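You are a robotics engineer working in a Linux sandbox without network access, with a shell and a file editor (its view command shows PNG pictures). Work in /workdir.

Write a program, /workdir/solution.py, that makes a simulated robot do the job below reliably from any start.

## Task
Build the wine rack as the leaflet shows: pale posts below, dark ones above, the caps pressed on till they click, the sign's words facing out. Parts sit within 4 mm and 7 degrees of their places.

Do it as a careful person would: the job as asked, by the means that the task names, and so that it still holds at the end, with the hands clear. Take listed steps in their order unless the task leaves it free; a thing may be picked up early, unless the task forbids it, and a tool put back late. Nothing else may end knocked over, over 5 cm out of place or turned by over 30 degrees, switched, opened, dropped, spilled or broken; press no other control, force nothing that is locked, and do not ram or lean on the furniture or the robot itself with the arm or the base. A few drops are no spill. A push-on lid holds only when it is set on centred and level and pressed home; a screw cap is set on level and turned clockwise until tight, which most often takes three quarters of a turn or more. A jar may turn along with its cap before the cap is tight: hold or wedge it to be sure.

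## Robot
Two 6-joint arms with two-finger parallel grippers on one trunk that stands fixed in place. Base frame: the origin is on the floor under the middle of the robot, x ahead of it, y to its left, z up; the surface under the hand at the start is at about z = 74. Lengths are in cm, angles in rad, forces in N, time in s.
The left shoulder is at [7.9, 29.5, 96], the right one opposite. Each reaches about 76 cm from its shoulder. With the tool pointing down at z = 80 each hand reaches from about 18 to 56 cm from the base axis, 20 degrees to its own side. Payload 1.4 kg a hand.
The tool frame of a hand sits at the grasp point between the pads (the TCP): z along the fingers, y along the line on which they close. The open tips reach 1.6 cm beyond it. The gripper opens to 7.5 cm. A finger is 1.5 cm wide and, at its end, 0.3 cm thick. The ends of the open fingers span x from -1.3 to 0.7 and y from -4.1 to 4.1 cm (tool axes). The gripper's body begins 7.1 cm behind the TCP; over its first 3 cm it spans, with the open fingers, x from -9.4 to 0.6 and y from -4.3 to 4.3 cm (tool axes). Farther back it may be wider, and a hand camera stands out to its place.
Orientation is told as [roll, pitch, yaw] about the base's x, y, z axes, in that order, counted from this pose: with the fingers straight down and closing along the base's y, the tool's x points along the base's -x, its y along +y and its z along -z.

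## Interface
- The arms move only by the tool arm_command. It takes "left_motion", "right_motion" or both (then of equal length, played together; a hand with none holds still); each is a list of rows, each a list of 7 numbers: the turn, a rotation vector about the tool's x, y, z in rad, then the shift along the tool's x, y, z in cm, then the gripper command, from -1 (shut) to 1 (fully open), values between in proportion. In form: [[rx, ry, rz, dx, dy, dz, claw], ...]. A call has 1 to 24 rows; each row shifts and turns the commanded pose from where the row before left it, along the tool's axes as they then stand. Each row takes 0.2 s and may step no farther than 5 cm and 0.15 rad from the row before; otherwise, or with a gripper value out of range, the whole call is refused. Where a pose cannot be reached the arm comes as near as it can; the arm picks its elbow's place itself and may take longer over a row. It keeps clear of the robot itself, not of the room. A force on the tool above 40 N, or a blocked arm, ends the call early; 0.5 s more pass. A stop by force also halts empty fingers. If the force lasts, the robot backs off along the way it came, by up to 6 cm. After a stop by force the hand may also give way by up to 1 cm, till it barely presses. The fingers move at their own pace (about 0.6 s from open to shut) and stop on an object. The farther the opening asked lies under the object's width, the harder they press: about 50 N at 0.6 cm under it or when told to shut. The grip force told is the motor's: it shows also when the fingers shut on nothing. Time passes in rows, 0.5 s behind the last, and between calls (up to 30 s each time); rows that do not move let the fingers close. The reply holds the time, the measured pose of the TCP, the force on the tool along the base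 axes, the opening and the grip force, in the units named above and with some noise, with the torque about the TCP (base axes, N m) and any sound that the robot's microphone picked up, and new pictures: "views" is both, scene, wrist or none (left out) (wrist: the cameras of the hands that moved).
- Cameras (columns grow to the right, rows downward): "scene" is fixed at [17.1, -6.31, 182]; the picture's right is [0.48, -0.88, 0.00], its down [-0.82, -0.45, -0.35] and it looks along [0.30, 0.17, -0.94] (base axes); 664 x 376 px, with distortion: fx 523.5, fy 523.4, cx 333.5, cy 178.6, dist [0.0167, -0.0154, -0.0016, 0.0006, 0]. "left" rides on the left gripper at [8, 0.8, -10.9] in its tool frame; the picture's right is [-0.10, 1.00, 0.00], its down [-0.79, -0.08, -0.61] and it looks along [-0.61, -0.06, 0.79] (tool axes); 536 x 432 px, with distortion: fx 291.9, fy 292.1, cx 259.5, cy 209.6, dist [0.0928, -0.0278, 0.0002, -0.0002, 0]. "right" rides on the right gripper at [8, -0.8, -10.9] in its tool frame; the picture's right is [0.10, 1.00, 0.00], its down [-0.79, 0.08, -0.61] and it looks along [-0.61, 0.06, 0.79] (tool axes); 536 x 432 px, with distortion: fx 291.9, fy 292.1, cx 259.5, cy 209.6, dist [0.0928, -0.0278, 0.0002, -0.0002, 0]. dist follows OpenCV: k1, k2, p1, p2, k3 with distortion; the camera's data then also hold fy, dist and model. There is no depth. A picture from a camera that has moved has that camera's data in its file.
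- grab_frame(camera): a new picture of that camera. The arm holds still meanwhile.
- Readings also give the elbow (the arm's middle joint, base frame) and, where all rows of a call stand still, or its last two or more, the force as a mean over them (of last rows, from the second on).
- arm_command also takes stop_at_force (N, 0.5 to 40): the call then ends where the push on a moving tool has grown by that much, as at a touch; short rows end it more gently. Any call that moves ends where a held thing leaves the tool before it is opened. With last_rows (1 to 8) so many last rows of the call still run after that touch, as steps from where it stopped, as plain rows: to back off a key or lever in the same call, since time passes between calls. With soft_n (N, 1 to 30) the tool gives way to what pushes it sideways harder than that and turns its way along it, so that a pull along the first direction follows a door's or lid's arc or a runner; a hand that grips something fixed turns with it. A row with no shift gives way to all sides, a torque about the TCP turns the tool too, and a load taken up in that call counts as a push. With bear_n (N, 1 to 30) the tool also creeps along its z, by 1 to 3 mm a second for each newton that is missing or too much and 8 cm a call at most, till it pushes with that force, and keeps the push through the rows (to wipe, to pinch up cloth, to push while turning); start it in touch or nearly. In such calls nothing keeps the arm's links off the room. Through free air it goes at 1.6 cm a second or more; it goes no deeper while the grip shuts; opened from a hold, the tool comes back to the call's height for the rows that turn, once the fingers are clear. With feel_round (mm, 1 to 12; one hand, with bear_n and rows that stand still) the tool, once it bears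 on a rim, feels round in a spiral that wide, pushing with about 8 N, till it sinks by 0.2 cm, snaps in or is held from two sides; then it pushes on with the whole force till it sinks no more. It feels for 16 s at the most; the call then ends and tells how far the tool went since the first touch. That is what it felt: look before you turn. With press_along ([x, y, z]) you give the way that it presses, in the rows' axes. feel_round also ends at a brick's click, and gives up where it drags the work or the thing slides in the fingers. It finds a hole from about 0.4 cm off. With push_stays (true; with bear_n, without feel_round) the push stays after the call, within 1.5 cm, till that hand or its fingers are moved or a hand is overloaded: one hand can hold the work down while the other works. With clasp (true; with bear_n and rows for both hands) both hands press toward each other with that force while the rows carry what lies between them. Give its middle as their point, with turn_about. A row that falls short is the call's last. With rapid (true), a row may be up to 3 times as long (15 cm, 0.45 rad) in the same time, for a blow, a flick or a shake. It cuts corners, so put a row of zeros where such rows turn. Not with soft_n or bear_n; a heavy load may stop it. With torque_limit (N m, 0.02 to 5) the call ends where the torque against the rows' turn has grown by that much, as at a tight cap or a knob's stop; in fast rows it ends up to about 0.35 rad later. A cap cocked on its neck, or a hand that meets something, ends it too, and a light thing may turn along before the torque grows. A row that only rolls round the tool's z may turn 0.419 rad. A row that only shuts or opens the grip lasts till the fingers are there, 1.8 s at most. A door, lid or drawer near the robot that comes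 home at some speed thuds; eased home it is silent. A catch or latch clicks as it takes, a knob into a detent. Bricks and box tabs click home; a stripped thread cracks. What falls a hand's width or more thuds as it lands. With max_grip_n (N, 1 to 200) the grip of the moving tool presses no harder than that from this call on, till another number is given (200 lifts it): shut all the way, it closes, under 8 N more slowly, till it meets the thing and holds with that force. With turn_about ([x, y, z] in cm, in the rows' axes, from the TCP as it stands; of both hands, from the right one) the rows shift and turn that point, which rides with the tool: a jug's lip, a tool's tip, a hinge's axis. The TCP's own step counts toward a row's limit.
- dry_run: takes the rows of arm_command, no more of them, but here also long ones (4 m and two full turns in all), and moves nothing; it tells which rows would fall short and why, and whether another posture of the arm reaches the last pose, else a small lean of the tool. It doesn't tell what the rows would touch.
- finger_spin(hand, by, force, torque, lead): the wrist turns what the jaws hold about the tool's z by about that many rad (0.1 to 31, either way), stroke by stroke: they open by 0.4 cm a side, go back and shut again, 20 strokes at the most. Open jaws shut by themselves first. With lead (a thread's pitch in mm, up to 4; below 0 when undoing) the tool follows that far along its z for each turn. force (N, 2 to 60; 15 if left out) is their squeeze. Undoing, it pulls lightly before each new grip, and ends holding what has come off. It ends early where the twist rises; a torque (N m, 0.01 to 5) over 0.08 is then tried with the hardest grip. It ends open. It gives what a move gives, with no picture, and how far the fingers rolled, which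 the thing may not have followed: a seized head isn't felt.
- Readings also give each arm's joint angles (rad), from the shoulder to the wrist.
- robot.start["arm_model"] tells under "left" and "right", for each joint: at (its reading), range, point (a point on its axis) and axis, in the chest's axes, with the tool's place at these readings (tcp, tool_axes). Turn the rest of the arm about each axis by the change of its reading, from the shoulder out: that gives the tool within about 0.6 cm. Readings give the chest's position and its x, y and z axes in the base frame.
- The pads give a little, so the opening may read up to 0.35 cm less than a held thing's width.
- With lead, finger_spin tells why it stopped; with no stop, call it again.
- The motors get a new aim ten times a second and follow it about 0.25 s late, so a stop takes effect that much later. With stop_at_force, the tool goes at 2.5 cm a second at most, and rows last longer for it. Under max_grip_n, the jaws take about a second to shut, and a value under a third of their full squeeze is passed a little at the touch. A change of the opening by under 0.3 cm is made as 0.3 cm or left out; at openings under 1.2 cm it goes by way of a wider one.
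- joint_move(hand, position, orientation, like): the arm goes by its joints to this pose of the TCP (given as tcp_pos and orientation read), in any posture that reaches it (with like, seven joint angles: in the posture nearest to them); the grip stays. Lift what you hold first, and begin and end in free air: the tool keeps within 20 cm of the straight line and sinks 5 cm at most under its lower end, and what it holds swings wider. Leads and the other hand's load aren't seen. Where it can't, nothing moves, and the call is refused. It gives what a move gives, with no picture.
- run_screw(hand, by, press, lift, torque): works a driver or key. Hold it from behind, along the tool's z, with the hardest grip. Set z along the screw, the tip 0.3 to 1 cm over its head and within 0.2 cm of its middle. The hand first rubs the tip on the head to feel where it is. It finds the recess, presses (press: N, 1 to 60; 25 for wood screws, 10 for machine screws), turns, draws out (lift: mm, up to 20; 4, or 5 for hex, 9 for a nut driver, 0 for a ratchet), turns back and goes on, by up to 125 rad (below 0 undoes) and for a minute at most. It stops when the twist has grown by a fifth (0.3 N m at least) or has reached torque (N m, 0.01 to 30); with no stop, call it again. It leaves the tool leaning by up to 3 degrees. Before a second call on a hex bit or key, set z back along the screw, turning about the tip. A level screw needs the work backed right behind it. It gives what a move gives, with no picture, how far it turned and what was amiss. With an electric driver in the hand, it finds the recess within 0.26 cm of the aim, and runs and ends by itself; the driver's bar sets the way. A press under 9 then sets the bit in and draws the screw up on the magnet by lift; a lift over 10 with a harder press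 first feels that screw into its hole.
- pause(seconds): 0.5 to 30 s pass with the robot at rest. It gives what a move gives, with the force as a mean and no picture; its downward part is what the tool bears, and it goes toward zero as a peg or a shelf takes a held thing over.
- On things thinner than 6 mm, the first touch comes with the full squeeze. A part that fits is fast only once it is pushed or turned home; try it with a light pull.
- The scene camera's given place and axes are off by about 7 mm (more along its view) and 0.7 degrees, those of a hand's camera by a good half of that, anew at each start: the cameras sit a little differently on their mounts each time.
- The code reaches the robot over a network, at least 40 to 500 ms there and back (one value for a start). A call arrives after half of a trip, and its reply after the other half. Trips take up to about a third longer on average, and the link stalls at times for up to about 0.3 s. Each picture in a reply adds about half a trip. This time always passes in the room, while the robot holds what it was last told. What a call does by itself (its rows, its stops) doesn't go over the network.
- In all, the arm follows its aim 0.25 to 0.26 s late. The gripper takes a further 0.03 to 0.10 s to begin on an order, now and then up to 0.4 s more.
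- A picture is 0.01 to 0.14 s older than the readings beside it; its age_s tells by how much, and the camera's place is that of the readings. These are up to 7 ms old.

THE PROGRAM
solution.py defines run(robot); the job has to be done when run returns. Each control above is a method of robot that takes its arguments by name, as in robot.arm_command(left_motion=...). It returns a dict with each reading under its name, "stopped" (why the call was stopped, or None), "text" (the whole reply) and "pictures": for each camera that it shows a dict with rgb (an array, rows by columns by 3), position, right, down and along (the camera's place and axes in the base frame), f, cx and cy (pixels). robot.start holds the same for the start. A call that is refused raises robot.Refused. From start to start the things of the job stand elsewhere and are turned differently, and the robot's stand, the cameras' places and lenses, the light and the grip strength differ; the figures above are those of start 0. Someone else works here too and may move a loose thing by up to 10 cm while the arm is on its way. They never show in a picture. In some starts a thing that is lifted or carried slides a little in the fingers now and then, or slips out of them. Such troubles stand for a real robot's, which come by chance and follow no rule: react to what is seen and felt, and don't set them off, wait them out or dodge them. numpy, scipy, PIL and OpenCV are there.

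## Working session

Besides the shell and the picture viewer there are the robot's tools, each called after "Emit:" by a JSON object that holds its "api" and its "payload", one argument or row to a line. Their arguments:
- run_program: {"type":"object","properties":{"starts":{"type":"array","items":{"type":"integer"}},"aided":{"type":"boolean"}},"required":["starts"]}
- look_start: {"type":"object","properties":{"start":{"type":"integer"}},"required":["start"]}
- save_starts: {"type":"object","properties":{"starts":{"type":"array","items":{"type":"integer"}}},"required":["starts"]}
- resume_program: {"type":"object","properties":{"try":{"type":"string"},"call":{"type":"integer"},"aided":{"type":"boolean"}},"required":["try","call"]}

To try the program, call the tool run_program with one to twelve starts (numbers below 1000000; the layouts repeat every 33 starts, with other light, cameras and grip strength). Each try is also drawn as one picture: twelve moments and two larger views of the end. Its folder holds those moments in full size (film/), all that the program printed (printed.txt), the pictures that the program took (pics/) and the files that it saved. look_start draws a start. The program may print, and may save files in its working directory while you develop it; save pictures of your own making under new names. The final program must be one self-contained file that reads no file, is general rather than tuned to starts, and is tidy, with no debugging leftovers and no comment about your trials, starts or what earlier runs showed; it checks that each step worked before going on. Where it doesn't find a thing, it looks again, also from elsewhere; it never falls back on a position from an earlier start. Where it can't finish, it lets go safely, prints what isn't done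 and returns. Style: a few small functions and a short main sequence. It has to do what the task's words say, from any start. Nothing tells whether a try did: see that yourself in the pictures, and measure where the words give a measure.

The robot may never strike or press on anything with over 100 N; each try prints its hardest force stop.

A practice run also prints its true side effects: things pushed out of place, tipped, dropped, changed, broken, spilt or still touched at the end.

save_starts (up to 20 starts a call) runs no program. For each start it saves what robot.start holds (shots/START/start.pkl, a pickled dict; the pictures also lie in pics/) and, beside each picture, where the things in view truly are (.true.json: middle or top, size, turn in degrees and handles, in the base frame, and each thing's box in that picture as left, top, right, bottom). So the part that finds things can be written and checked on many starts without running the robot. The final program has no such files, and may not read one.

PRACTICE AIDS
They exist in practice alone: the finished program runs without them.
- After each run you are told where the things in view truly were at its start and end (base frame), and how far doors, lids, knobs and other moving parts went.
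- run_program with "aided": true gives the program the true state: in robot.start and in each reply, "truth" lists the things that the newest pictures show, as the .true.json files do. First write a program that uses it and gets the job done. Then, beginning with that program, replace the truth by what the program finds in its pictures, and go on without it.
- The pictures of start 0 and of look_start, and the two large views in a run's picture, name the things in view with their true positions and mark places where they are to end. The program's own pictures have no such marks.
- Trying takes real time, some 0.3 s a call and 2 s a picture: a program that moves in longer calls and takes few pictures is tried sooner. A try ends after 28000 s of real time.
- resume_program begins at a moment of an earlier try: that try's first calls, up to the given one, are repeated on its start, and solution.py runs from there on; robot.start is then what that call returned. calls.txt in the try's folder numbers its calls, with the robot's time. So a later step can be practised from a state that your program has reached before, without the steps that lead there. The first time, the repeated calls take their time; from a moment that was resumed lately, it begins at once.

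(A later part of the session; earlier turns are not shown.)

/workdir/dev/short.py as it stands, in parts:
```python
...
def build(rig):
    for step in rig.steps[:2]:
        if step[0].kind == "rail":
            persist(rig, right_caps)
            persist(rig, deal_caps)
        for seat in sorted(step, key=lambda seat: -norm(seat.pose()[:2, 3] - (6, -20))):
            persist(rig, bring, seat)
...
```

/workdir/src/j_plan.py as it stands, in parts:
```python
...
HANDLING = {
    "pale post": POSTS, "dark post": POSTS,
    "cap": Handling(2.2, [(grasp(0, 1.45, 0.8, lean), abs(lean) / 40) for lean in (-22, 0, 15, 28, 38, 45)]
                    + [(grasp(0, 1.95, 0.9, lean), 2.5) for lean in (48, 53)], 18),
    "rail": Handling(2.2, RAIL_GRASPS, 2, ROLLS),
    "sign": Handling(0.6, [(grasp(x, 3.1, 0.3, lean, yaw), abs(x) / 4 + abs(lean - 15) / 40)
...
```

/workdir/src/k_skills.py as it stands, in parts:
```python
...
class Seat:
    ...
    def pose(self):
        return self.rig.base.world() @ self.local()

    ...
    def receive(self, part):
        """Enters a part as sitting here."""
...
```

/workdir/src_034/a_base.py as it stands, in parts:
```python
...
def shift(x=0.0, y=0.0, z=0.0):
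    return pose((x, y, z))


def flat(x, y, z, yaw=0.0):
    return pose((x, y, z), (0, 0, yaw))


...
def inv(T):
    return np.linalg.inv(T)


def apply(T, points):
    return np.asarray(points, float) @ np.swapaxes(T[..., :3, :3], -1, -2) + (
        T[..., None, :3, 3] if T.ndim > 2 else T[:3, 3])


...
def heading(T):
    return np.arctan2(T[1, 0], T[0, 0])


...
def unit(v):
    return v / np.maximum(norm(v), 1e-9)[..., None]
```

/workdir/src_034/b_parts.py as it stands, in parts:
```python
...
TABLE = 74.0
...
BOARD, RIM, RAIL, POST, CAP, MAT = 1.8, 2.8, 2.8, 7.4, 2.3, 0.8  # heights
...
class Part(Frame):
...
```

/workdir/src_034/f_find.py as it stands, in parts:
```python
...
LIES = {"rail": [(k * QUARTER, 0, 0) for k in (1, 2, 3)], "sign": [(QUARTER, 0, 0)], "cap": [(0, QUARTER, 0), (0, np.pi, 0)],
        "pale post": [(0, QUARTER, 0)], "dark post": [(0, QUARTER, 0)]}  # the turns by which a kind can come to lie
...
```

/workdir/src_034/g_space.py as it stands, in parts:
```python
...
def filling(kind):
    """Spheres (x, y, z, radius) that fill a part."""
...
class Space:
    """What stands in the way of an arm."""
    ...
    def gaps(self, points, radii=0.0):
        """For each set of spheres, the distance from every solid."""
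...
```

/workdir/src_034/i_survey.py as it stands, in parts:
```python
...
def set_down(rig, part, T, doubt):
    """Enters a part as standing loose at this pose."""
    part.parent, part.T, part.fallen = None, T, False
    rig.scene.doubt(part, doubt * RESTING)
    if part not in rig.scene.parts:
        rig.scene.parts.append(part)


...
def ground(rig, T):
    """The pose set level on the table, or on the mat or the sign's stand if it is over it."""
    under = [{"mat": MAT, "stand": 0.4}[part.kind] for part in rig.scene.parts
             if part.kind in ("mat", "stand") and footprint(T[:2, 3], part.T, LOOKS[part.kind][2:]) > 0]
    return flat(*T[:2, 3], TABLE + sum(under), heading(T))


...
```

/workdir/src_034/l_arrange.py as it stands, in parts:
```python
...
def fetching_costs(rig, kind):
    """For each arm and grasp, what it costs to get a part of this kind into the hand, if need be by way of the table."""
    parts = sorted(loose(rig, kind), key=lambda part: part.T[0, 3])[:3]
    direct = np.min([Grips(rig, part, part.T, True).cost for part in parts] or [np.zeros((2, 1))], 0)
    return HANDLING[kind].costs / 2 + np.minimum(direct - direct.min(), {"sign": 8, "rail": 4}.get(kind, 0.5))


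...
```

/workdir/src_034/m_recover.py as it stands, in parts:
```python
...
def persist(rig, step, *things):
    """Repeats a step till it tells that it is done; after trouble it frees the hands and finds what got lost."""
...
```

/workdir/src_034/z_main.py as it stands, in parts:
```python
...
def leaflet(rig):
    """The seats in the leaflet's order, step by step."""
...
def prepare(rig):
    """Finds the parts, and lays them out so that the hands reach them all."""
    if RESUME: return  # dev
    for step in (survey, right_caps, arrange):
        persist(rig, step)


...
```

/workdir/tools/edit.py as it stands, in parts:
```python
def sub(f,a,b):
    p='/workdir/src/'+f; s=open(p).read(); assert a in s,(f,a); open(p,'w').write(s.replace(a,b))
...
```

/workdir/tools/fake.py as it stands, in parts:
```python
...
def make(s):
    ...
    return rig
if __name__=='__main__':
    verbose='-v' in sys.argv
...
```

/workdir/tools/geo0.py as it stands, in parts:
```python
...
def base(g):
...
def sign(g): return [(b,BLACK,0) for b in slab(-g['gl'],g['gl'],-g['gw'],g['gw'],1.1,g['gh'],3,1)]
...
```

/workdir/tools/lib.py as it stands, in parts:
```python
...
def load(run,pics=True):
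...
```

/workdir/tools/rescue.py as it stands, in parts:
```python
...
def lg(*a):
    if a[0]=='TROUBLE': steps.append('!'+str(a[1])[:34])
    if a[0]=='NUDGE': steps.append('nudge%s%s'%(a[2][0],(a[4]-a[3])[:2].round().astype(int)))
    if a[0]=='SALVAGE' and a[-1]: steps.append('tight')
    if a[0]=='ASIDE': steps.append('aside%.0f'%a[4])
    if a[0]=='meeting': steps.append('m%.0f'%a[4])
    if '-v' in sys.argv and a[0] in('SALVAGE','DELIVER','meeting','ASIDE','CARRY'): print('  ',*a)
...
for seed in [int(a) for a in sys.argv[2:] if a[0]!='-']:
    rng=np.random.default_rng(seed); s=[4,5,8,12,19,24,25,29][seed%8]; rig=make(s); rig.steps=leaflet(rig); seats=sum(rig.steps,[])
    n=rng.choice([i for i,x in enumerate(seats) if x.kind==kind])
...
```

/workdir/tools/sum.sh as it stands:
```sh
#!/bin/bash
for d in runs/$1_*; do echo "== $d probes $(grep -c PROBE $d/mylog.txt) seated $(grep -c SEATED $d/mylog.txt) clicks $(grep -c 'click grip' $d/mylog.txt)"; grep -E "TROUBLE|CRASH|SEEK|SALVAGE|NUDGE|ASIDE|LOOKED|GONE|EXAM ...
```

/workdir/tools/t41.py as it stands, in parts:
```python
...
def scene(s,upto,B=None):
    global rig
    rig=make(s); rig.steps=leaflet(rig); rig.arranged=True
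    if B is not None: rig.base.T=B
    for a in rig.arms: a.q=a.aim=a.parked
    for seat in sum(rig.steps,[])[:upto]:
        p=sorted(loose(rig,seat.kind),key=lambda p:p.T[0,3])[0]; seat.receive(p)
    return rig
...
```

```bash
cd /workdir/tools; python3 - <<'EOF'
from edit import *
sub('l_arrange.py',"for part in parts] or [np.zeros((2, 1))], 0)\n","for part in parts] or [np.zeros((2, 1))], 0).clip(max=99)\n")
EOF
sed -i 's/rig.steps=leaflet(rig); seats=sum/rig.steps=leaflet(rig); rig.arranged=True; seats=sum/' rescue.py; export OMP_NUM_THREADS=1; cd ..; tools/sum.sh 037; tools/sum.sh 031; tools/sum.sh 032; tools/sum.sh 033; cd tools; (timeout 400 python3 rescue.py pale_post $(seq 0 15) > /tmp/r_p.txt 2>&1; timeout 150 python3 rescue.py sign $(seq 0 15) > /tmp/r_s.txt 2>&1 ) & (timeout 300 python3 rescue.py cap $(seq 0 23) > /tmp/r_c.txt 2>&1; timeout 250 python3 rescue.py dark_post $(seq 0 15) > /tmp/r_d.txt 2>&1); wait; for k in p d c s; do echo == $k; cut -c1-200 /tmp/r_$k.txt; done
```

```text
== runs/037_start110 probes 20 seated 19 clicks 4
[555 1268s] LOOKED [('s', np.int64(4), np.int64(3))]
== runs/037_start112 probes 24 seated 19 clicks 4
[29 86s] EXAMINED cap 0.95 [33.25 -16.8 75.08] x [0.01 -0. -1. ] z [-1. 0.03 -0.01]
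[29 86s] SALVAGE cap right 2.20 5 20.18 False 2 
[36 110s] ASIDE cap [35.58 -4.26] tilt 87.00 [-0.76 -0.64 0.05]
[53 156s] EXAMINED cap 0.77 [34.69 -5.13 75.03] x [0.02 0.02 -1. ] z [-0.77 -0.64 -0.03]
[53 156s] SALVAGE cap left 2.20 1 8.54 False 18 
[56 174s] SEEK base [167. 106.] [-0.38 -0.25 0.04 -0. 0. 0.02]
[60 192s] ASIDE cap [21.04 -5. ] tilt 17.00 [-0.29 0. 0.96]
[77 238s] EXAMINED cap 0.69 [20.76 -5.17 75.22] x [0.79 -0.62 0.01] z [-0.03 -0.01 1. ]
== runs/031_start75 probes 19 seated 19 clicks 4
[26 96s] SEEK base [183. 133.] [-0. -0.2 0.03 0. -0. -0. ]
[414 890s] TROUBLE a place is out of the left arm's reach
[497 1055s] TROUBLE the cap is not where it was
[511 1091s] EXAMINED cap 0.95 [56.49 -42.32 75.16] x [0.91 0.4 0. ] z [-0.01 0.01 1. ]
== runs/031_start81 probes 20 seated 19 clicks 4
[27 73s] EXAMINED cap 0.84 [26.33 -37.08 75.18] x [0.69 0.71 0.13] z [-0.11 -0.07 0.99]
[521 1057s] TROUBLE a pose was out of reach
== runs/031_start82 probes 22 seated 19 clicks 4
== runs/031_start87 probes 19 seated 19 clicks 4
[50 143s] SEEK base [341. 210.] [-0.03 0.04 0.03 -0. 0. -0.01]
== runs/032_start88 probes 19 seated 19 clicks 4
[244 519s] SEEK rail [67. 65.] [9.15 0.05 0. 0. 0. 0. ]
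[357 763s] SEEK base [311. 196.] [-0.05 -0.16 -0.02 0. -0. 0. ]
== runs/032_start89 probes 22 seated 19 clicks 4
[391 924s] SEEK rail [100. 79.] [-10.03 -0.03 0. -0. 0. 0. ]
[393 929s] SEEK rail [123. 121.] [8.08 -0.01 -0.01 0. -0. -0. ]
== runs/032_start91 probes 22 seated 19 clicks 4
[370 773s] SEEK rail [137. 131.] [7.8 -0. 0. -0. 0. 0. ]
== runs/032_start92 probes 19 seated 19 clicks 4
[382 817s] SALVAGE rail left 2.20 7 7.37 False 12 
== runs/033_start93 probes 19 seated 19 clicks 4
[75 194s] SEEK rail [244. 206.] [-8.4 0. 0. 0. 0. 0. ]
[75 194s] TROUBLE the rail is held otherwise than was thought 
== runs/033_start95 probes 20 seated 19 clicks 4
[383 834s] TROUBLE the cap is not where it was 
[403 895s] EXAMINED cap 0.83 [25.21 -33.41 75.09] x [-1. 0.01 -0.02] z [-0.02 -0.05 1. ]
[512 1127s] LOOKED [('s', np.int64(2), np.int64(1))]
== runs/033_start96 probes 19 seated 19 clicks 4
[29 88s] EXAMINED cap 0.85 [61.12 -38.6 75.17] x [-0.22 0.98 -0.02] z [-0.04 0.01 1. ]
[212 504s] TROUBLE stopped in row 4 (left hand): the held thing left the tool; the commanded pose is now the measured on
[227 539s] EXAMINED rail 0.95 [40.15 27.02 75.44] x [0.19 0.98 0. ] z [-0.02 0. 1. ]
[235 564s] TROUBLE stopped in row 7 (left hand): the held thing left the tool; the commanded pose is now the measured on
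[250 601s] EXAMINED rail 0.81 [42.21 24.62 75.18] x [0.04 1. 0.01] z [-1. 0.04 -0.01]
[250 601s] SALVAGE rail left 1.50 27 6.82 True 53 tight
[528 1238s] TROUBLE stopped in row 4 (right hand): the held thing left the tool; the commanded pose is now the measured 
[543 1276s] EXAMINED cap 0.90 [47.41 -16.84 75.06] x [0.98 0.19 0.01] z [-0.01 -0.01 1. ]
== runs/033_start98 probes 19 seated 19 clicks 4
[29 78s] EXAMINED cap 0.94 [67.21 -22.39 75.03] x [0.51 -0.86 -0.02] z [0.01 -0.02 1. ]
== p
0 L4 n6 at 46,-9 x[ 0. 0. -1.] z[-1. -0.2 0. ] ok pickL2.2 4s
1 L5 n4 at 52,-12 x[ 0. 0. -1.] z[-1. 0.2 0. ] ok pickL0.8 3s
2 L8 n6 at 58,-10 x[ 0. 0. -1.] z[ 0.9 -0.4 0. ] ok m30 pickR0.8 pickL2.2 aside0 pickR2.2 28s
3 L12 n6 at 24,-22 x[ 0. 0. -1.] z[-0.9 0.4 0. ] ok m6 tight pickR2.2 pickL2.2 15s
4 L19 n5 at 40,-8 x[ 0. 0. -1.] z[ 1. -0.1 0. ] ok m8 tight pickL0.8 pickR2.2 12s
5 L24 n5 at 30,-17 x[ 0. 0. -1.] z[-0.3 0.9 0. ] ok pickL0.8 4s
6 L25 n4 at 52,29 x[ 0. 0. -1.] z[0.3 1. 0. ] ok nudgel[0 9] nudgel[0 9] m30 pickL0.8 pickR2.2 aside0 pickL2.2 28s
7 L29 n6 at 52,-9 x[ 0. 0. -1.] z[-1. 0. 0.] ok pickL0.8 3s
8 L4 n5 at 23,-4 x[ 0. 0. -1.] z[-0.7 0.7 0. ] ok m4 pickL2.2 pickR2.2 13s
9 L5 n4 at 50,10 x[ 0. 0. -1.] z[0.1 1. 0. ] ok pickL2.2 3s
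10 L8 n6 at 47,-12 x[ 0. 0. -1.] z[1. 0.1 0. ] ok m30 pickR0.8 pickL2.2 aside0 pickR2.2 24s
11 L12 n3 at 58,-14 x[ 0. 0. -1.] z[0.5 0.9 0. ] ok tight pickL0.8 5s
12 L19 n5 at 60,-31 x[ 0. 0. -1.] z[ 0.8 -0.6 0. ] ok m4 pickR2.2 pickL2.2 15s
13 L24 n6 at 31,-22 x[ 0. 0. -1.] z[0.1 1. 0. ] ok pickL0.8 4s
14 L25 n3 at 54,-6 x[ 0. 0. -1.] z[0.6 0.8 0. ] ok tight pickL0.8 6s
15 L29 n6 at 53,21 x[ 0. 0. -1.] z[0.9 0.3 0. ] ok m30 pickL0.8 pickR2.2 aside0 pickL2.2 24s
== d
0 L4 n12 at 51,2 x[ 0. 0. -1.] z[1. 0.3 0. ] ok m6 tight pickR2.2 pickL2.2 17s
1 L5 n10 at 56,-1 x[ 0. 0. -1.] z[-1. 0.2 0. ] FAIL tight pickL2.2 !the left arm finds no free way tight pickL2.2 122s
2 L8 n12 at 60,-10 x[ 0. 0. -1.] z[ 0.9 -0.4 0. ] ok tight pickR2.2 5s
3 L12 n12 at 25,-22 x[ 0. 0. -1.] z[-0.9 0.4 0. ] ok m4 tight pickR2.2 pickL2.2 15s
4 L19 n11 at 43,-8 x[ 0. 0. -1.] z[ 1. -0.1 0. ] ok nudger[-9  0] m4 tight pickL2.2 pickR2.2 16s
5 L24 n11 at 60,-13 x[ 0. 0. -1.] z[0.4 0.9 0. ] ok m6 pickR2.2 pickL2.2 13s
6 L25 n10 at 52,29 x[ 0. 0. -1.] z[0.3 1. 0. ] ok nudgel[0 9] nudgel[0 9] m30 pickL0.8 pickR2.2 aside0 pickR2.2 24s
7 L29 n12 at 59,-10 x[ 0. 0. -1.] z[ 0. -1. 0.] ok m7 tight pickR2.2 pickL2.2 26s
8 L4 n11 at 23,-4 x[ 0. 0. -1.] z[-0.7 0.7 0. ] ok m4 pickL2.2 pickR2.2 9s
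== c
0 L4 n18 at 54,-4 x[ 0.4 -0.9 -0. ] z[-0. 0. -1.] FAIL pickR2.2 aside119 tight pickR2.2 !there is no room to put the cap do 5s
1 L5 n16 at 36,-12 x[ 0. 0. -1.] z[-1. -0.2 0. ] FAIL nudger[ 4 -2] !no cap can be reached 11s
2 L8 n18 at 61,-41 x[ 0. 0. -1.] z[0.8 0.6 0. ] ok tight pickR2.2 aside87 pickR2.2 aside93 pickL2.2 aside9 pickL2.2 8s
3 L12 n18 at 55,-29 x[ 0. 0. -1.] z[-0.8 -0.6 0. ] ok pickR2.2 aside9 pickR2.2 3s
4 L19 n17 at 59,-10 x[-0.8 -0.6 -0. ] z[ 0. 0. -1.] ok pickR2.2 aside119 pickR2.2 aside88 pickR2.2 aside25 pickR2.2 4s
5 L24 n17 at 27,-14 x[ 1. -0. -0.] z[-0. 0. -1.] FAIL pickR2.2 aside111 pickR2.2 aside87 pickR2.2 aside17 !there is no way to bring the cap t 9s
6 L25 n16 at 19,-6 x[ 0.2 -1. -0. ] z[-0. 0. -1.] FAIL !no cap can be reached 5s
7 L29 n18 at 56,2 x[-0.3 1. -0. ] z[ 0. -0. -1.] FAIL !no cap can be reached 3s
8 L4 n17 at 23,-3 x[ 0. 0. -1.] z[-0.7 0.7 0. ] ok tight pickR2.2 aside96 pickR2.2 aside88 pickR2.2 aside87 pickR2.2 aside17 pickR2.2 5s
9 L5 n16 at 20,-18 x[-0.2 -1. -0. ] z[ 0. 0. -1.] FAIL !no cap can be reached 5s
10 L8 n18 at 71,-28 x[ 0. 0. -1.] z[-1. 0.3 0. ] ok pickR2.2 aside9 pickL2.2 5s
11 L12 n15 at 41,-42 x[-0.5 -0.9 -0. ] z[ 0. 0. -1.] ok pickR2.2 aside104 pickR2.2 aside88 pickL2.2 aside24 pickL2.2 6s
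12 L19 n17 at 66,-37 x[-0. 1. -0.] z[ 0. -0. -1.] ok pickR2.2 aside104 pickR2.2 aside9 pickR2.2 6s
13 L24 n18 at 30,-10 x[ 0.9 0.5 -0. ] z[-0. -0. -1.] FAIL tight pickR2.2 aside111 pickR2.2 aside87 pickR2.2 aside17 !there is no way to bring the cap t 13s
14 L25 n15 at 18,-19 x[-0.6 -0.8 -0. ] z[ 0. 0. -1.] FAIL !no cap can be reached 6s
15 L29 n18 at 72,-24 x[ 1. -0.2 -0. ] z[-0. 0. -1.] ok pickR2.2 aside104 pickL2.2 aside9 pickL2.2 7s
16 L4 n17 at 47,10 x[-0.7 -0.7 -0. ] z[ 0. 0. -1.] FAIL !no cap can be reached 6s
17 L5 n17 at 21,-41 x[ 0.2 1. -0. ] z[-0. -0. -1.] ok pickR2.2 aside111 pickR2.2 aside88 pickR2.2 aside24 pickR2.2 4s
18 L8 n18 at 61,-20 x[ 0. 0. -1.] z[-1. 0.2 0. ] ok pickR2.2 aside9 pickL2.2 12s
19 L12 n17 at 55,-27 x[-1. 0.3 -0. ] z[ 0. -0. -1.] ok pickR2.2 aside119 pickR2.2 aside88 pickL2.2 aside24 pickL2.2 6s
20 L19 n18 at 64,-13 x[ 0. 0. -1.] z[ 0.8 -0.5 0. ] ok tight pickR2.2 aside88 pickL2.2 aside17 pickL2.2 7s
21 L24 n16 at 43,-39 x[ 0. 0. -1.] z[-0.3 -1. 0. ] ok pickR2.2 aside24 pickR2.2 3s
22 L25 n18 at 55,-9 x[ 0. 0. -1.] z[0.9 0.3 0. ] ok tight pickR2.2 aside87 pickR2.2 aside24 pickR2.2 4s
23 L29 n15 at 33,-10 x[-0.6 -0.8 -0. ] z[ 0. 0. -1.] ok pickL2.2 aside134 pickL2.2 aside9 pickL2.2 8s
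== s
0 L4 n0 at 27,-9 x[ 0.4 -0.9 0. ] z[-0.9 -0.4 0. ] ok m26 pickL4.2 pickR0.6 aside0 pickL0.6 14s
1 L5 n0 at 31,-21 x[ 0.8 -0.5 0. ] z[-0.5 -0.8 0. ] ok m8 pickR4.2 m9 pickL0.6 18s
2 L8 n0 at 28,-11 x[-0.6 -0.8 -0. ] z[-0.8 0.6 0. ] ok m7 pickL4.2 m8 pickR0.6 16s
3 L12 n0 at 26,-38 x[-0.5 -0.8 0. ] z[-0.8 0.5 -0. ] ok m4 tight pickR4.2 pickL0.6 30s
4 L19 n0 at 31,-18 x[ 0.7 -0.7 0. ] z[-0.7 -0.7 0. ] ok m27 pickL4.2 pickR0.6 aside0 pickR0.6 pickR0.6 22s
5 L24 n0 at 30,-16 x[ 0.5 -0.9 -0. ] z[-0.9 -0.5 0. ] ok m5 pickL4.2 m6 pickR0.6 10s
```

```bash
cd /workdir; cat src/g_space.py | sed -n 1,140p
```

```text
# ---------------------------------------------------------------- keeping clear of things


def block(x, y, z, radius=0.0):
    """A box with these ranges and rounded edges: its pose, its half sizes without the rounding, the radius."""
    ranges = np.array([x, y, z], float)
    return shift(*ranges.mean(1)), np.ptp(ranges, axis=1) / 2 - radius, radius


def rod(radius, z, x=0.0, y=0.0):
    return block((x - radius, x + radius), (y - radius, y + radius), z, 0.7 * radius)


CORNERS = list(itertools.product((-SPAN, SPAN), ROWS))
SOLIDS = {"base": [block((-16, 16), (-9.85, 9.85), (0, BOARD)), block((-4, 4), (SLOT - 0.75, SLOT + 0.75), (0, RIM))]
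          + [rod(0.4, (0, BOARD + DOWEL), x, y) for x, y in CORNERS],
          "rail": [block((-15.6, 15.6), (-1.1, 1.1), (0, RAIL))],
          "pale post": [rod(1.1, (0, POST)), rod(0.4, (POST, POST + DOWEL))],
          "dark post": [rod(1.1, (0, POST)), rod(0.4, (POST, POST + DOWEL))],
          "cap": [rod(1.1, (0, CAP))],
          "sign": [block((-3.5, 3.5), (-0.3, 0.3), (0, 4.2))],
          "stand": [block((-4.5, 4.5), (-2.05, 2.05), (0, 0.4)), block((-3.75, 3.75), (-0.9, 0.9), (0, 1.45))],
          "mat": [block((-10.4, 10.4), (-9, 9), (0, MAT))]}
TRUNK = [block((-12, 15.8), (-42, 42), (60, 91)), block((-14, 3), (-12, 12), (60, 190))]
TOP = block((0, 200), (-200, 200), (0, TABLE))


def room(edges):
    """The table, the wall beside it and the space in which the leaflet leans."""
    front, right, _ = edges
    place, half, _ = block((0, 20), (right + 37, right + 93), (0, 32))
    leaflet = pose((front + 42, 0, TABLE), (0, 0.35, 0)) @ place, half, 0.0
    return [TOP, block((0, 200), (-200, right - 2), (0, 200)), leaflet]


def filling(kind):
    """Spheres (x, y, z, radius) that fill a part."""
    spheres = []
    for T, half, radius in SOLIDS[kind]:
        size = max(0.6, half.min() + radius)
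        ends = np.maximum(half + radius - size, 0)
        for point in itertools.product(*(np.linspace(-e, e, int(e / size + 1.5)) for e in ends)):
            spheres.append((*apply(T, point), 1.15 * size))
    return np.array(spheres)


class Space:
    """What stands in the way of an arm."""

    def __init__(self, arm, fixed, parts, spheres=()):
        self.arm = arm
        self.solids = fixed + [(shift(*point), np.zeros(3), radius) for point, radius in spheres]
        self.solids += [(part.world() @ T, half, radius) for part in parts for T, half, radius in SOLIDS[part.kind]]

    def gaps(self, points, radii=0.0):
        """For each set of spheres, the distance from every solid."""
        cloud, gaps = np.ascontiguousarray(points.reshape(-1, 3).T), []
        for T, half, radius in self.solids:
            over = np.abs(T[:3, :3].T @ cloud - (T[:3, 3] @ T[:3, :3])[:, None]) - half[:, None]
            gap = np.sqrt((np.maximum(over, 0) ** 2).sum(0)) + np.minimum(over.max(0), 0)
            gaps.append((gap.reshape(points.shape[:-1]) - radii).min(-1) - radius)
        return np.stack(gaps, -1)

    def body(self, q):
        """The spheres of the arm and of what it holds."""
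        points, radii = self.arm.spheres(q, None if self.arm.load else self.arm.opening)
        load = self.arm.load
        if load is not None:
            spheres = filling(load.kind)
            held = apply(self.arm.true_chain(q)[0] @ load.parent.T @ load.T, spheres[:, :3])
            points, radii = np.concatenate([points, held], -2), np.r_[radii, spheres[:, 3]]
        return points, radii

    def route(self, goal, margin=2.5, count=120):
        """Joint angles through which the arm gets to the goal; near its ends the way may be as tight as they are."""
        arm, rng = self.arm, np.random.default_rng(count)
        ends = np.array([arm.q, goal])
        end_points, end_gaps = self.body(ends)[0], self.gaps(*self.body(ends))

        def free(q):
            points, radii = self.body(q)
            away = norm(points[:, None] - end_points).max(-1)
            needed = np.minimum(margin, (end_gaps - 0.25 + 0.12 * away[..., None]).min(1))
            return (self.gaps(points, radii) > needed).all(1) & (np.isfinite(arm.strain(q)) | (away.min(1) < 10))

        def passable(a, b):
            sweep = norm(np.diff(self.body(np.linspace(a, b, 5))[0], axis=0)).max(1).sum()
            return free(np.linspace(a, b, int(sweep / 1.5) + 3)).all()
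        if passable(*ends):
            return [goal]
        T = arm.true_chain(ends)[0]
        lifts = [shift(0, 0, up) @ T @ shift(z=-back) for up in (0, 4, 9, 15, 22) for back in (0, 5, 10)]
        nodes = [arm.solve(np.array(lifts[1:]), ends)[0].reshape(-1, 6), [arm.parked]]
        for spread in (0.15, 0.3, 0.6):
            along = rng.uniform(-0.25, 1.25, (count, 1)).clip(0, 1)
            nodes.append(arm.q + along * (goal - arm.q) + rng.normal(0, spread, (count, 6)))
        nodes = np.clip(np.vstack(nodes), *(arm.range + [0.07, -0.07]).T)
        nodes = np.vstack([ends, nodes[free(nodes)]])
        costs, passed = norm((nodes[:, None] - nodes) * [1, 1, 0.8, 0.6, 0.5, 0.4]) ** 1.15 + 0.1, set()
        for _ in range(3 * count):
            total, before = dijkstra(costs, indices=1, return_predecessors=True)
            if not np.isfinite(total[0]):
                break
            way = [0]
            while way[-1] != 1:
                way.append(before[way[-1]])
            for a, b in zip(way, way[1:]):
                if (a, b) not in passed and not passable(nodes[a], nodes[b]):
                    costs[a, b] = costs[b, a] = np.inf
                    costs[[a, b]] *= 1.05
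                    costs[:, [a, b]] *= 1.05
                    break
                passed.add((a, b))
            else:
                return list(nodes[way[1:]])
        if margin > 1.3:
            return self.route(goal, margin - 0.7, 2 * count)
        raise Trouble(f"the {arm.side} arm finds no free way")
```

```bash
cd /workdir; cat src/c_arm.py | sed -n 1,230p
```

```text
# ---------------------------------------------------------------- the arms

JOINTS = [0, 1, 3, 4, 5, 6]
# What is unknown of an arm: joint offsets, their drift with posture, sag under gravity, its stand.
OFFSET, DRIFT, SAG, STAND = (slice(6 * i, 6 * i + 6) for i in range(4))
ARM_DOUBT = np.r_[[0.04] * 6, np.radians([0.12, 0.12, 0.12, 0.15, 0.15, 0.15]),
                  0, 0.02, 0.02, 0.02, 0.02, 0, [0.7] * 3, [0.02] * 3]
STIFFNESS = np.array([80, 80, 80, 11, 11, 10]) * 100.0  # N cm for each rad that a joint trails its command
FRICTION = np.radians([0.3, 0.62, 0.62, 0.48, 0.47, 0.42])  # how far a joint trails before it moves
FINGERTIP = np.array([0.64, 0, 1.6])
FINGER = np.array([(1.6, -0.7, 0.3), (-5.2, -8.2, 2.35), (-7.2, -9.4, 2.7)])  # z, the back edge's x, thickness


def gripper_pieces(gap):
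    finger = np.array([(x, y + gap / 2, z) for z, back, thick in FINGER for x in (back, 0.65) for y in (0, thick)])
    return [finger, finger * [1, -1, 1]] + slab(-9.4, 0.6, -4.3, 4.3, -10.1, -6.3)


def finger_spheres():
    """Spheres (x, y, z, radius) that fill a shut finger."""
    for z in (1.15, 0.2, -1.0, -2.4, -4.0, -5.8):
        back, thick = (np.interp(-z, -FINGER[:, 0], FINGER[:, i]) for i in (1, 2))
        radius = max(0.45, thick / 2 + 0.1)
        for x in np.linspace(back + radius, 0.65 - radius, int((0.65 - back) / (1.7 * radius)) + 1):
            yield x, thick / 2, z, radius


FINGER_SPHERES = np.array(list(finger_spheres()))
HAND_SPHERES = np.array([(x, y, -8.6, 2.0) for x in (-7.6, -4.4, -1.2) for y in (-2.6, 0, 2.6)]
                        + [(-4.4, 0, -12.5, 3.6), (1, 0, -13, 1), (3.5, 0, -13, 1), (6, 0, -13, 1), (9.1, 0, -12.3, 2.6)])


def hand_spheres(gap):
    fingers = FINGER_SPHERES + [0, gap / 2, 0, 0]
    return np.vstack([fingers, fingers * [1, -1, 1, 1], HAND_SPHERES])


BULKY = hand_spheres(4.0)[hand_spheres(4.0)[:, 3] > 1.2]


class Arm:
    """One arm: where its motors say it is, and where it truly is by the estimated errors."""

    def __init__(self, side, start):
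        model = start["arm_model"][side]
        self.side, self.parent = side, None
        self.chest = shift(*start["chest position"])
        self.axes = unit(np.array(model["axis"], float)[JOINTS])
        self.pivots = apply(self.chest, np.array(model["point"])[JOINTS])
        self.rest, self.range = np.array(model["at"])[JOINTS], np.array(model["range"])[JOINTS]
        self.tool = self.chest @ pose(model["tcp"], Rot.from_matrix(np.array(model["tool_axes"]).T).as_rotvec())
        self.screws = np.zeros((6, 4, 4))
        for screw, axis, pivot in zip(self.screws, self.axes, self.pivots):
            screw[:3] = np.c_[skew(axis), np.cross(pivot, axis)]
        self.errors = np.zeros(len(ARM_DOUBT))
        self.read(start)
        self.aim, self.opening, self.load, self.astray = self.q, self.gap, None, False
        self.bias, self.sense, self.guard = np.zeros(6), np.zeros(6), 0.8
        self.parked = self.solve(pointing((25, 34 * np.sign(self.pivots[0, 1]), 102), 0, 0.15))[0]
        self.grip, self.camera = Frame(np.eye(4), self), Camera(self, start["pictures"][side])

    def read(self, reply):
        T = shift(*reply[self.side + "_tcp_pos"])
        T[:3, :3] = Rot.from_euler("xyz", reply[self.side + "_orientation"]).as_matrix()
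        self.reading = T @ DOWN
        self.q = self.solve(self.reading, np.array(reply[self.side + "_joint angles"])[JOINTS], true=False)[0]
        self.gap = reply[self.side + "_finger_gap"]
        self.force = np.array(reply[self.side + "_wrist_force"])  # dev

    def chain(self, q):
        """The tool's pose, the joints' places and their axes for these joint angles."""
        a = (q - self.rest)[..., None, None]
        links = np.eye(4) + np.sin(a) * self.screws + (1 - np.cos(a)) * (self.screws @ self.screws)
        for i in range(1, 6):
            links[..., i, :, :] = links[..., i - 1, :, :] @ links[..., i, :, :]
        R = links[..., :3, :3]
        places = (R @ self.pivots[..., None])[..., 0] + links[..., :3, 3]
        return links[..., 5, :, :] @ self.tool, places, (R @ self.axes[..., None])[..., 0]

    def weights(self, q):
        """How much of the arm's weight bears on each joint, about 1 at most."""
        T, places, axes = self.chain(q)
        levers = (T[..., None, :3, 3] + 2 * places[..., 5:, :]) / 3 - places
        return (levers[..., 0] * axes[..., 1] - levers[..., 1] * axes[..., 0]) / [1, 35, 30, 12, 12, 1]

    def true_chain(self, q):
        e = self.errors
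        T, places, axes = self.chain(q + e[OFFSET] + e[DRIFT] + e[SAG] * self.weights(q))
        stand = self.chest @ pose(*np.split(e[STAND], 2)) @ inv(self.chest)
        return stand @ T, apply(stand, places), axes @ stand[:3, :3].T

    def world(self):
        return self.true_chain(self.q)[0]

    def spheres(self, q, gap=None, limbs_only=False):
        """Middles and radii of spheres that fill the arm and the hand."""
        T, places, _ = self.true_chain(q)
        hand = HAND_SPHERES[-5:] if limbs_only else hand_spheres(self.gap if gap is None else gap)
        limbs = [places[..., i, :] * (1 - t) + places[..., i + 1, :] * t for i in (1, 2) for t in np.arange(6) / 6]
        limbs = np.stack(limbs[2:] + [places[..., i, :] for i in (3, 4, 5)], -2)
        return np.concatenate([apply(T, hand[:, :3]), limbs], -2), np.r_[hand[:, 3], [4.5] * 11, 4, 4]

    def coarse(self, q):
        """Fewer and wider spheres, for the arm as an obstacle."""
        return [(point, max(radius, 1.2) + (1.5 if radius > 3.9 else 1.0))
                for i, (point, radius) in enumerate(zip(*self.spheres(q))) if radius > 1.9 or i % 3 == 0]

    def strain(self, q):
        """Grows as joints near their limits or the elbow straightens; infinite beyond, and where the robot guards its trunk."""
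        room = np.minimum(q - self.range[:, 0] - [0.2, 0.6, 0.2, 0, 0.25, 0], self.range[:, 1] - q - [0.2, 0, 0.5, 0, 0.25, 0])
        gap = Space(self, TRUNK[:1], []).gaps(apply(self.chain(q)[0], BULKY[:, :3]), BULKY[:, 3])[..., 0]
        allowed = (room.min(-1) > 0.05) & (gap > self.guard)
        return np.where(allowed, np.exp(-room / 0.12) @ [1, 1, 16, 1, 1, 1] + 2.5 * np.exp(-room[..., 2] / 0.25), np.inf)

    def yielding(self, q, force):
        """By how much the commands must lead the joints for the tool to push with this force."""
        T, places, axes = self.true_chain(q)
        return np.cross(axes, T[..., None, :3, 3] - places) @ force / STIFFNESS

    def slopes(self):
        """How the tool moves with each of the errors."""
        _, places, axes = self.true_chain(self.q)
        joints = np.c_[np.cross(places, axes), axes].T
        return np.c_[joints, joints, joints * self.weights(self.q), adjoint(self.chest)]

    def state(self):
        return self.errors

    def restore(self, errors, step):
        self.errors = errors + step

    def solve(self, T, q=None, true=True):
        """Joint angles that bring the tool to a pose (or to each of several), and whether they do."""
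        if q is None:
            q = self.guess(T)
        q = np.broadcast_to(q, T.shape[:-2] + (6,))
        slack = 0.03 if true else -0.1
        for _ in range(30):
            now, places, axes = self.true_chain(q) if true else self.chain(q)
            turn = rotation_vector(T[..., :3, :3] @ np.swapaxes(now[..., :3, :3], -1, -2))
            miss = np.concatenate([T[..., :3, 3] - now[..., :3, 3], 20 * turn], -1)
            if norm(miss).max() < 2e-3:
                break
            J = np.concatenate([np.cross(axes, now[..., None, :3, 3] - places), 20 * axes], -1)
            step = np.linalg.solve(J @ np.swapaxes(J, -1, -2) + 0.5 * np.eye(6), J @ miss[..., None])[..., 0]
            step /= np.maximum(1, np.abs(step).max(-1, keepdims=True) / 0.4)
            q = np.clip(q + step, self.range[:, 0] + slack, self.range[:, 1] - slack)
        return q, norm(miss) < 0.02

    def reach(self, poses):
        """Joint angles for poses close by."""
        q, reached = self.solve(np.array(poses), self.q)
        if not reached[-1]:
            raise Trouble(f"a place is out of the {self.side} arm's reach")
        return q

    def guess(self, T):
        """The upright posture, swung toward a pose and rolled as it is."""
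        def angles(T):
            out = T[..., :3, 3] - 15 * T[..., :3, 2] - self.pivots[0]
            swing = np.arctan2(out[..., 1], out[..., 0])
            return swing, wrap(np.arctan2(-T[..., 0, 1], T[..., 1, 1]) - swing)
        (swing, roll), (swing0, roll0) = angles(T), angles(self.tool)
        q = np.broadcast_to(self.rest, T.shape[:-2] + (6,)).copy()
        q[..., 0] += (swing - swing0) * self.axes[0, 2]
        q[..., 5] += (roll - roll0) * np.sign(self.axes[5, 2])
        return np.clip(q, *self.range.T)

    def led(self, path):
        """The commands for these joint angles: each joint is led by as much as its friction holds it back."""
        commands, last = [], self.q
        for q in path:
            moved = np.abs(q - last) > 0.002
            self.sense, last = np.where(moved, np.sign(q - last), self.sense), np.where(moved, q, last)
            commands.append(q + self.bias + FRICTION * self.sense)
        return commands

    def rows(self, path):
        """arm_command rows that lead through these joint angles, and the angles at each row's end."""
        stops = [self.aim]
        for q in path:
            poses = self.chain(np.linspace(stops[-1], q, 9))[0]
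            steps = twist(inv(poses[:-1]) @ poses[1:])
            count = max(norm(steps[:, :3]).max() / 0.56, norm(steps[:, 3:]).max() / 0.0175, np.abs(q - stops[-1]).max() / 0.15)
            stops += list(np.linspace(stops[-1], q, int(count) + 2)[1:])
        poses = self.chain(np.array(stops))[0]
        steps = twist(inv(poses[:-1]) @ poses[1:])
        return [[*map(float, s[3:]), *map(float, s[:3]), self.opening / 3.75 - 1] for s in steps], stops[1:]
```

```bash
cd /workdir/tools; cat > t43.py <<'EOF'
# snapshots of whole fake builds, before each seat
import sys; sys.path.insert(0,'/workdir/tools')
from fake import *
def lg(*a):
    if a[0]=='SALVAGE': rig.width=a[3]
    if a[0] in('DELIVER','CARRY'): rig.width=HANDLING[a[1]].width
    if a[0] in('TROUBLE','SALVAGE','DELIVER','ASIDE','NUDGE'): notes.append(a[0]+':'+str(a[1])[:30])
lib.log=lg; lib.FRICTION*=0; lib.STIFFNESS*=1e6; lib.survey=lambda *a:True
def cp(r):
    seats=sum(r.steps,[])
    snaps.append(dict(base=r.base.T.copy(),done=[i for i,x in enumerate(seats) if x.part],loose=[(p.kind,p.T.copy()) for p in r.scene.parts if p.parent is None and p is not r.base],edges=r.edges))
lib.checkpoint=cp
for s in map(int,sys.argv[1:]):
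    rig=make(s); snaps=[]; notes=[]; t=time.time()
    try: rig.steps=leaflet(rig); lib.RESUME=None; prepare(rig); build(rig); r='ok'
    except Trouble as e: r=str(e)
    cp(rig); pickle.dump(snaps,open(f'/workdir/view/snaps{s}.pkl','wb')); print(s,r,notes,'%.0fs'%(time.time()-t),flush=True)
EOF
export OMP_NUM_THREADS=1; timeout 570 python3 t43.py 0 2 4 6 8 10 12 > /tmp/a.txt 2>&1 & timeout 570 python3 t43.py 1 3 5 7 9 11 13 > /tmp/b.txt 2>&1; wait; cat /tmp/a.txt /tmp/b.txt
```

```text
0 ok [] 109s
2 ok [] 95s
4 ok [] 89s
6 ok [] 101s
8 ok [] 73s
1 ok [] 109s
3 ok [] 72s
5 ok [] 94s
7 ok [] 84s
9 ok [] 73s
11 ok [] 87s
```

```bash
cd /workdir/tools; cat > t44.py <<'EOF'
# t44.py kind seeds... : a dropped part in a snapshot of a whole build
import sys; sys.path.insert(0,'/workdir/tools')
from fake import *
lib.FRICTION*=0; lib.STIFFNESS*=1e6; lib.PATIENCE=2
def settle(rig,part,T):
    if part.kind=='cap' and T[2,2]>.8 or T[2,2]>.99: set_down(rig,part,ground(rig,T),.1); part.fallen=False; return
    R=T[:3,:3]; k=np.abs(R[2]).argmax() if part.kind in('rail','sign') else None
    if k is None and R[2,2]<-.9: pass
    elif k is None: z=unit(R[:,2]*[1,1,0]); x=np.array([0,0,-1.]); R=np.c_[x,np.cross(z,x),z]
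    else: R=Rot.align_vectors([[0,0,np.sign(R[2,k])]],[R[:,k]])[0].as_matrix()@R
    W=np.eye(4); W[:3,:3]=R; W[:3,3]=apply(T,part.shape.middle)-R@part.shape.middle; W[2,3]+=floor(rig,W@shift(*part.shape.middle))-apply(W,part.shape.points)[:,2].min()
    set_down(rig,part,W,.1); part.fallen=bool(W[2,2]<.99)
def floor(rig,T):
    x,y,_=apply(inv(rig.base.T),T[:3,3])
    return TABLE+BOARD if abs(x)<16 and abs(y)<9.85 else ground(rig,T)[2,3]
def search(rig):
    for p in list(rig.missing): rig.missing.remove(p); settle(rig,p,p.T)
lib.search=search
pick0=lib.pick
def pick(rig,arm,part,h,*a): rig.width=h.width; steps.append('pick'+arm.side[0].upper()+'%.1f'%h.width); return pick0(rig,arm,part,h,*a)
lib.pick=pick
def lg(*a):
    if a[0]=='TROUBLE': steps.append('!'+str(a[1])[:34])
    if a[0]=='NUDGE': steps.append('nudge%s%s'%(a[2][0],(a[4]-a[3])[:2].round().astype(int)))
    if a[0]=='SALVAGE' and a[-1]: steps.append('tight')
    if a[0]=='ASIDE': steps.append('aside%.0f'%a[4])
    if a[0]=='meeting': steps.append('m%.0f'%a[4])
    if '-v' in sys.argv and a[0] in('SALVAGE','DELIVER','meeting','ASIDE','CARRY'): print('  ',*a)
lib.log=lg
def case(kind,seed):
    rng=np.random.default_rng(seed); s=[0,1,2,3,4,5,6,7,8,9,11][seed%11]; S=pickle.load(open(f'/workdir/view/snaps{s}.pkl','rb'))
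    rig=make(s); rig.steps=leaflet(rig); rig.arranged=True; seats=sum(rig.steps,[])
    order=[(set(b['done'])-set(a['done'])).pop() for a,b in zip(S,S[1:])]
    j=rng.choice([j for j,i in enumerate(order) if seats[i].kind==kind]); D=S[j]; seat=seats[order[j]]
    rig.base.T=D['base']
    for p in [p for p in rig.scene.parts if p is not rig.base]: rig.scene.parts.remove(p)
    for i in order[:j]: p=Part(seats[i].kind,np.eye(4)); set_down(rig,p,p.T,.1); seats[i].receive(p)
    after=[T for k,T in S[j+1]['loose'] if k==kind]; part=None
    for k,T in D['loose']:
        p=Part(k,T)
        if k==kind and any(np.allclose(T,U) for U in after): continue
        set_down(rig,p,T,.1); part=p if k==kind else part
    for a in rig.arms: a.q=a.aim=a.parked
    P0=part.T[:2,3].copy()
    for _ in range(300):
        t=rng.random(); lie=LIES[kind][rng.integers(len(LIES[kind]))] if rng.random()<.75 or 'post' in kind else (0,0,0); xy=P0*(1-t)+t*seat.pose()[:2,3]+rng.normal(0,6,2)
        yaw=rng.uniform(-np.pi,np.pi) if kind!='rail' else heading(part.T)+rng.normal(0,.5)+np.pi*rng.integers(2)
        settle(rig,part,flat(*xy,TABLE,yaw)@pose(turn=lie)@shift(*-part.shape.middle)); pts=apply(part.T,filling(kind)[:,:3])
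        if Space(None,[],[p for p in rig.scene.parts if p is not part]).gaps(pts,filling(kind)[:,3]/1.15).min()>-.1 and pts[:,0].min()>rig.edges[0] and pts[:,1].min()>rig.edges[1]: break
    rel=apply(inv(rig.base.T),apply(part.T,part.shape.middle))
    return rig,part,seat,'%d L%d n%d at %.0f,%.0f rel %.0f,%.0f front %.0f z%s'%(seed,s,order[j],*xy,*rel[:2],rig.edges[0],part.T[:3,2].round(1))
steps=[]
if __name__=='__main__':
  kind=sys.argv[1].replace('_',' ')
  for seed in [int(a) for a in sys.argv[2:] if a[0]!='-']:
    rig,part,seat,desc=case(kind,seed); steps.clear(); t=time.time()
    try: persist(rig,bring,seat); r='ok'
    except Trouble as e: r='FAIL'
    print(' '.join(desc.split()),r,' '.join(x for i,x in enumerate(steps) if x not in steps[:i] or x[0] not in '!m')[:130],'%.0fs'%(time.time()-t),flush=True)
EOF
export OMP_NUM_THREADS=1; timeout 280 python3 t44.py cap $(seq 0 24) > /tmp/a.txt 2>&1 & timeout 280 python3 t44.py cap $(seq 25 49) > /tmp/b.txt 2>&1; wait; cat /tmp/a.txt /tmp/b.txt
```

```text
0 L0 n17 at 31,-5 rel 7,-16 front 22 z[-0. 0. -1.] ok pickL2.2 aside134 pickL2.2 aside9 pickL2.2 9s
1 L1 n18 at 41,0 rel 7,1 front 22 z[ 0. -0. -1.] FAIL !no cap can be reached 11s
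2 L2 n16 at 25,-14 rel -29,4 front 17 z[0. 0. 1.] ok pickL2.2 2s
3 L3 n18 at 28,-13 rel 14,18 front 26 z[-0. 0. -1.] ok pickR2.2 aside126 pickR2.2 aside87 pickR2.2 aside93 pickR2.2 aside17 pickR2.2 8s
4 L4 n15 at 30,-12 rel 14,-11 front 17 z[0. 0. 1.] ok nudger[-6  6] pickL2.2 5s
5 L5 n15 at 36,15 rel -8,3 front 18 z[ 0. -0. -1.] FAIL !no cap can be reached 8s
6 L6 n18 at 59,-20 rel 31,9 front 21 z[ 0. -0. -1.] ok pickR2.2 aside119 pickR2.2 aside88 pickR2.2 aside25 pickL2.2 5s
7 L7 n17 at 28,-26 rel 20,-8 front 26 z[0. 0. 1.] ok pickR2.2 2s
8 L8 n15 at 30,3 rel -1,-11 front 22 z[ 0.8 -0.6 0. ] ok nudgel[-4  4] tight pickR2.2 aside25 pickL2.2 7s
9 L9 n16 at 54,-24 rel -15,23 front 22 z[-0. 0. -1.] ok pickR2.2 aside104 pickR2.2 aside88 pickR2.2 aside87 pickR2.2 aside25 pickR2.2 pickR2.2 9s
10 L11 n16 at 39,-12 rel -23,-6 front 22 z[ 0. -0. 1.] ok pickR2.2 1s
11 L0 n16 at 34,18 rel -11,-0 front 22 z[ 0. 0. -1.] FAIL !no cap can be reached 6s
12 L1 n15 at 33,25 rel -19,3 front 22 z[-0.1 -1. 0. ] ok pickL2.2 aside88 pickL2.2 aside9 pickL2.2 5s
13 L2 n16 at 31,-10 rel -23,0 front 17 z[ 0. -0. -1.] ok pickR2.2 aside126 pickR2.2 aside88 pickR2.2 aside24 pickR2.2 4s
14 L3 n15 at 46,14 rel -1,-12 front 26 z[-0. -0. -1.] ok pickL2.2 aside111 pickL2.2 aside9 pickL2.2 5s
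15 L4 n17 at 47,-11 rel 21,4 front 17 z[-0. 0. -1.] ok pickR2.2 aside104 pickL2.2 aside17 pickL2.2 4s
16 L5 n15 at 52,-1 rel 11,13 front 18 z[-0. -0. -1.] ok tight pickR2.2 aside111 pickR2.2 aside88 pickR2.2 aside24 pickR2.2 4s
17 L6 n15 at 27,7 rel -5,-12 front 21 z[0.8 0.6 0. ] FAIL nudgel[0 4] !no cap can be reached 6s
18 L7 n17 at 56,-36 rel 31,19 front 26 z[ 0. 0. -1.] ok pickR2.2 aside104 pickR2.2 aside88 pickL2.2 aside24 pickL2.2 6s
19 L8 n15 at 42,2 rel 5,-1 front 22 z[ 0. -0. -1.] FAIL !no cap can be reached 8s
20 L9 n18 at 26,-10 rel 14,11 front 22 z[0. 0. 1.] ok tight pickR2.2 2s
21 L11 n18 at 36,4 rel -8,1 front 22 z[ 0. 0. -1.] FAIL !no cap can be reached 8s
22 L0 n17 at 25,7 rel -7,-13 front 22 z[-1. 0.1 0. ] ok nudger[ 0 -9] tight pickL2.2 aside88 pickL2.2 aside9 pickL2.2 11s
23 L1 n16 at 23,-8 rel 7,-20 front 22 z[ 0. 0. -1.] ok pickL2.2 aside134 pickL2.2 aside17 pickL2.2 8s
24 L2 n18 at 27,-6 rel -20,5 front 17 z[0.9 0.4 0. ] FAIL nudger[-6  3] !no cap can be reached 7s
25 L3 n17 at 38,-46 rel -1,49 front 26 z[-0.4 -0.9 0. ] ok pickR2.2 aside87 pickR2.2 aside93 pickR2.2 aside17 pickR2.2 6s
26 L4 n17 at 58,2 rel 14,20 front 17 z[1. 0.3 0. ] FAIL !no cap can be reached 5s
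27 L5 n16 at 21,-1 rel 2,-16 front 18 z[-0. 0. -1.] ok pickL2.2 aside126 pickL2.2 aside87 pickL2.2 aside9 pickL2.2 10s
28 L6 n15 at 23,25 rel -23,-10 front 21 z[0. 0. 1.] ok pickR2.2 6s
29 L7 n17 at 41,-34 rel 28,4 front 26 z[-1. -0.1 0. ] ok pickR2.2 aside25 pickR2.2 2s
30 L8 n16 at 31,-4 rel 6,-13 front 22 z[-0.7 0.7 0. ] ok pickR2.2 aside24 pickL2.2 4s
31 L9 n17 at 22,-25 rel 17,26 front 22 z[-0. -0. -1.] ok pickL2.2 aside119 pickL2.2 aside9 pickL2.2 14s
32 L11 n16 at 37,-9 rel -21,-4 front 22 z[-1. 0.2 0. ] ok pickR2.2 aside17 pickL2.2 3s
33 L0 n17 at 36,-13 rel 16,-16 front 22 z[0. 0. 1.] ok pickR2.2 1s
34 L1 n16 at 36,24 rel -18,5 front 22 z[ 0. -0. -1.] ok pickL2.2 aside104 pickL2.2 aside9 pickL2.2 6s
35 L2 n17 at 38,-7 rel -18,-6 front 17 z[ 0. -0. 1.] ok pickR2.2 pickL2.2 11s
36 L3 n16 at 44,-0 rel -0,3 front 26 z[ 0.2 -1. 0. ] FAIL !no cap can be reached 6s
37 L4 n16 at 43,23 rel -11,16 front 17 z[ 0. -0. -1.] ok pickL2.2 aside104 pickL2.2 aside9 pickL2.2 5s
38 L5 n16 at 27,-7 rel 10,-12 front 18 z[-1. -0.2 0. ] ok nudgel[-5  5] nudger[ 0 -9] nudgel[ 0 -9] tight pickL2.2 aside88 pickL2.2 aside9 pickL2.2 21s
39 L6 n17 at 44,-25 rel 30,-6 front 21 z[-0. 0. -1.] ok pickR2.2 aside104 pickL2.2 aside9 pickL2.2 6s
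40 L7 n15 at 28,-16 rel 9,-8 front 26 z[-0. -0. -1.] FAIL !no cap can be reached 4s
41 L8 n15 at 43,-3 rel 9,-1 front 22 z[ 0. -0. -1.] FAIL !no cap can be reached 5s
42 L9 n15 at 66,-15 rel -27,14 front 22 z[0. 0. 1.] ok pickR2.2 1s
43 L11 n15 at 24,-17 rel -33,6 front 22 z[-0. -0. -1.] ok pickL2.2 aside119 pickL2.2 aside17 pickL2.2 5s
44 L0 n15 at 28,1 rel -1,-15 front 22 z[ 0.8 -0.5 0. ] ok pickR2.2 aside87 pickL2.2 aside9 pickL2.2 6s
45 L1 n17 at 36,-10 rel 14,-8 front 22 z[ 0. 0. -1.] ok tight pickL2.2 aside96 pickL2.2 aside9 pickL2.2 5s
46 L2 n15 at 63,-16 rel -19,-32 front 17 z[-0. -0. -1.] ok pickR2.2 aside104 pickL2.2 aside17 pickL2.2 7s
47 L3 n15 at 40,-10 rel 2,14 front 26 z[ 0. -0. -1.] ok pickR2.2 aside104 pickL2.2 aside9 pickL2.2 4s
48 L4 n16 at 49,17 rel -4,18 front 17 z[-0.7 0.8 0. ] ok pickL2.2 aside25 pickL2.2 2s
49 L5 n16 at 23,6 rel -4,-12 front 18 z[-1. -0.1 0. ] ok nudger[ 0 -9] nudger[ 0 -9] nudgel[ 6 -6] pickR2.2 aside88 pickR2.2 aside25 pickR2.2 pickL2.2 17s
```

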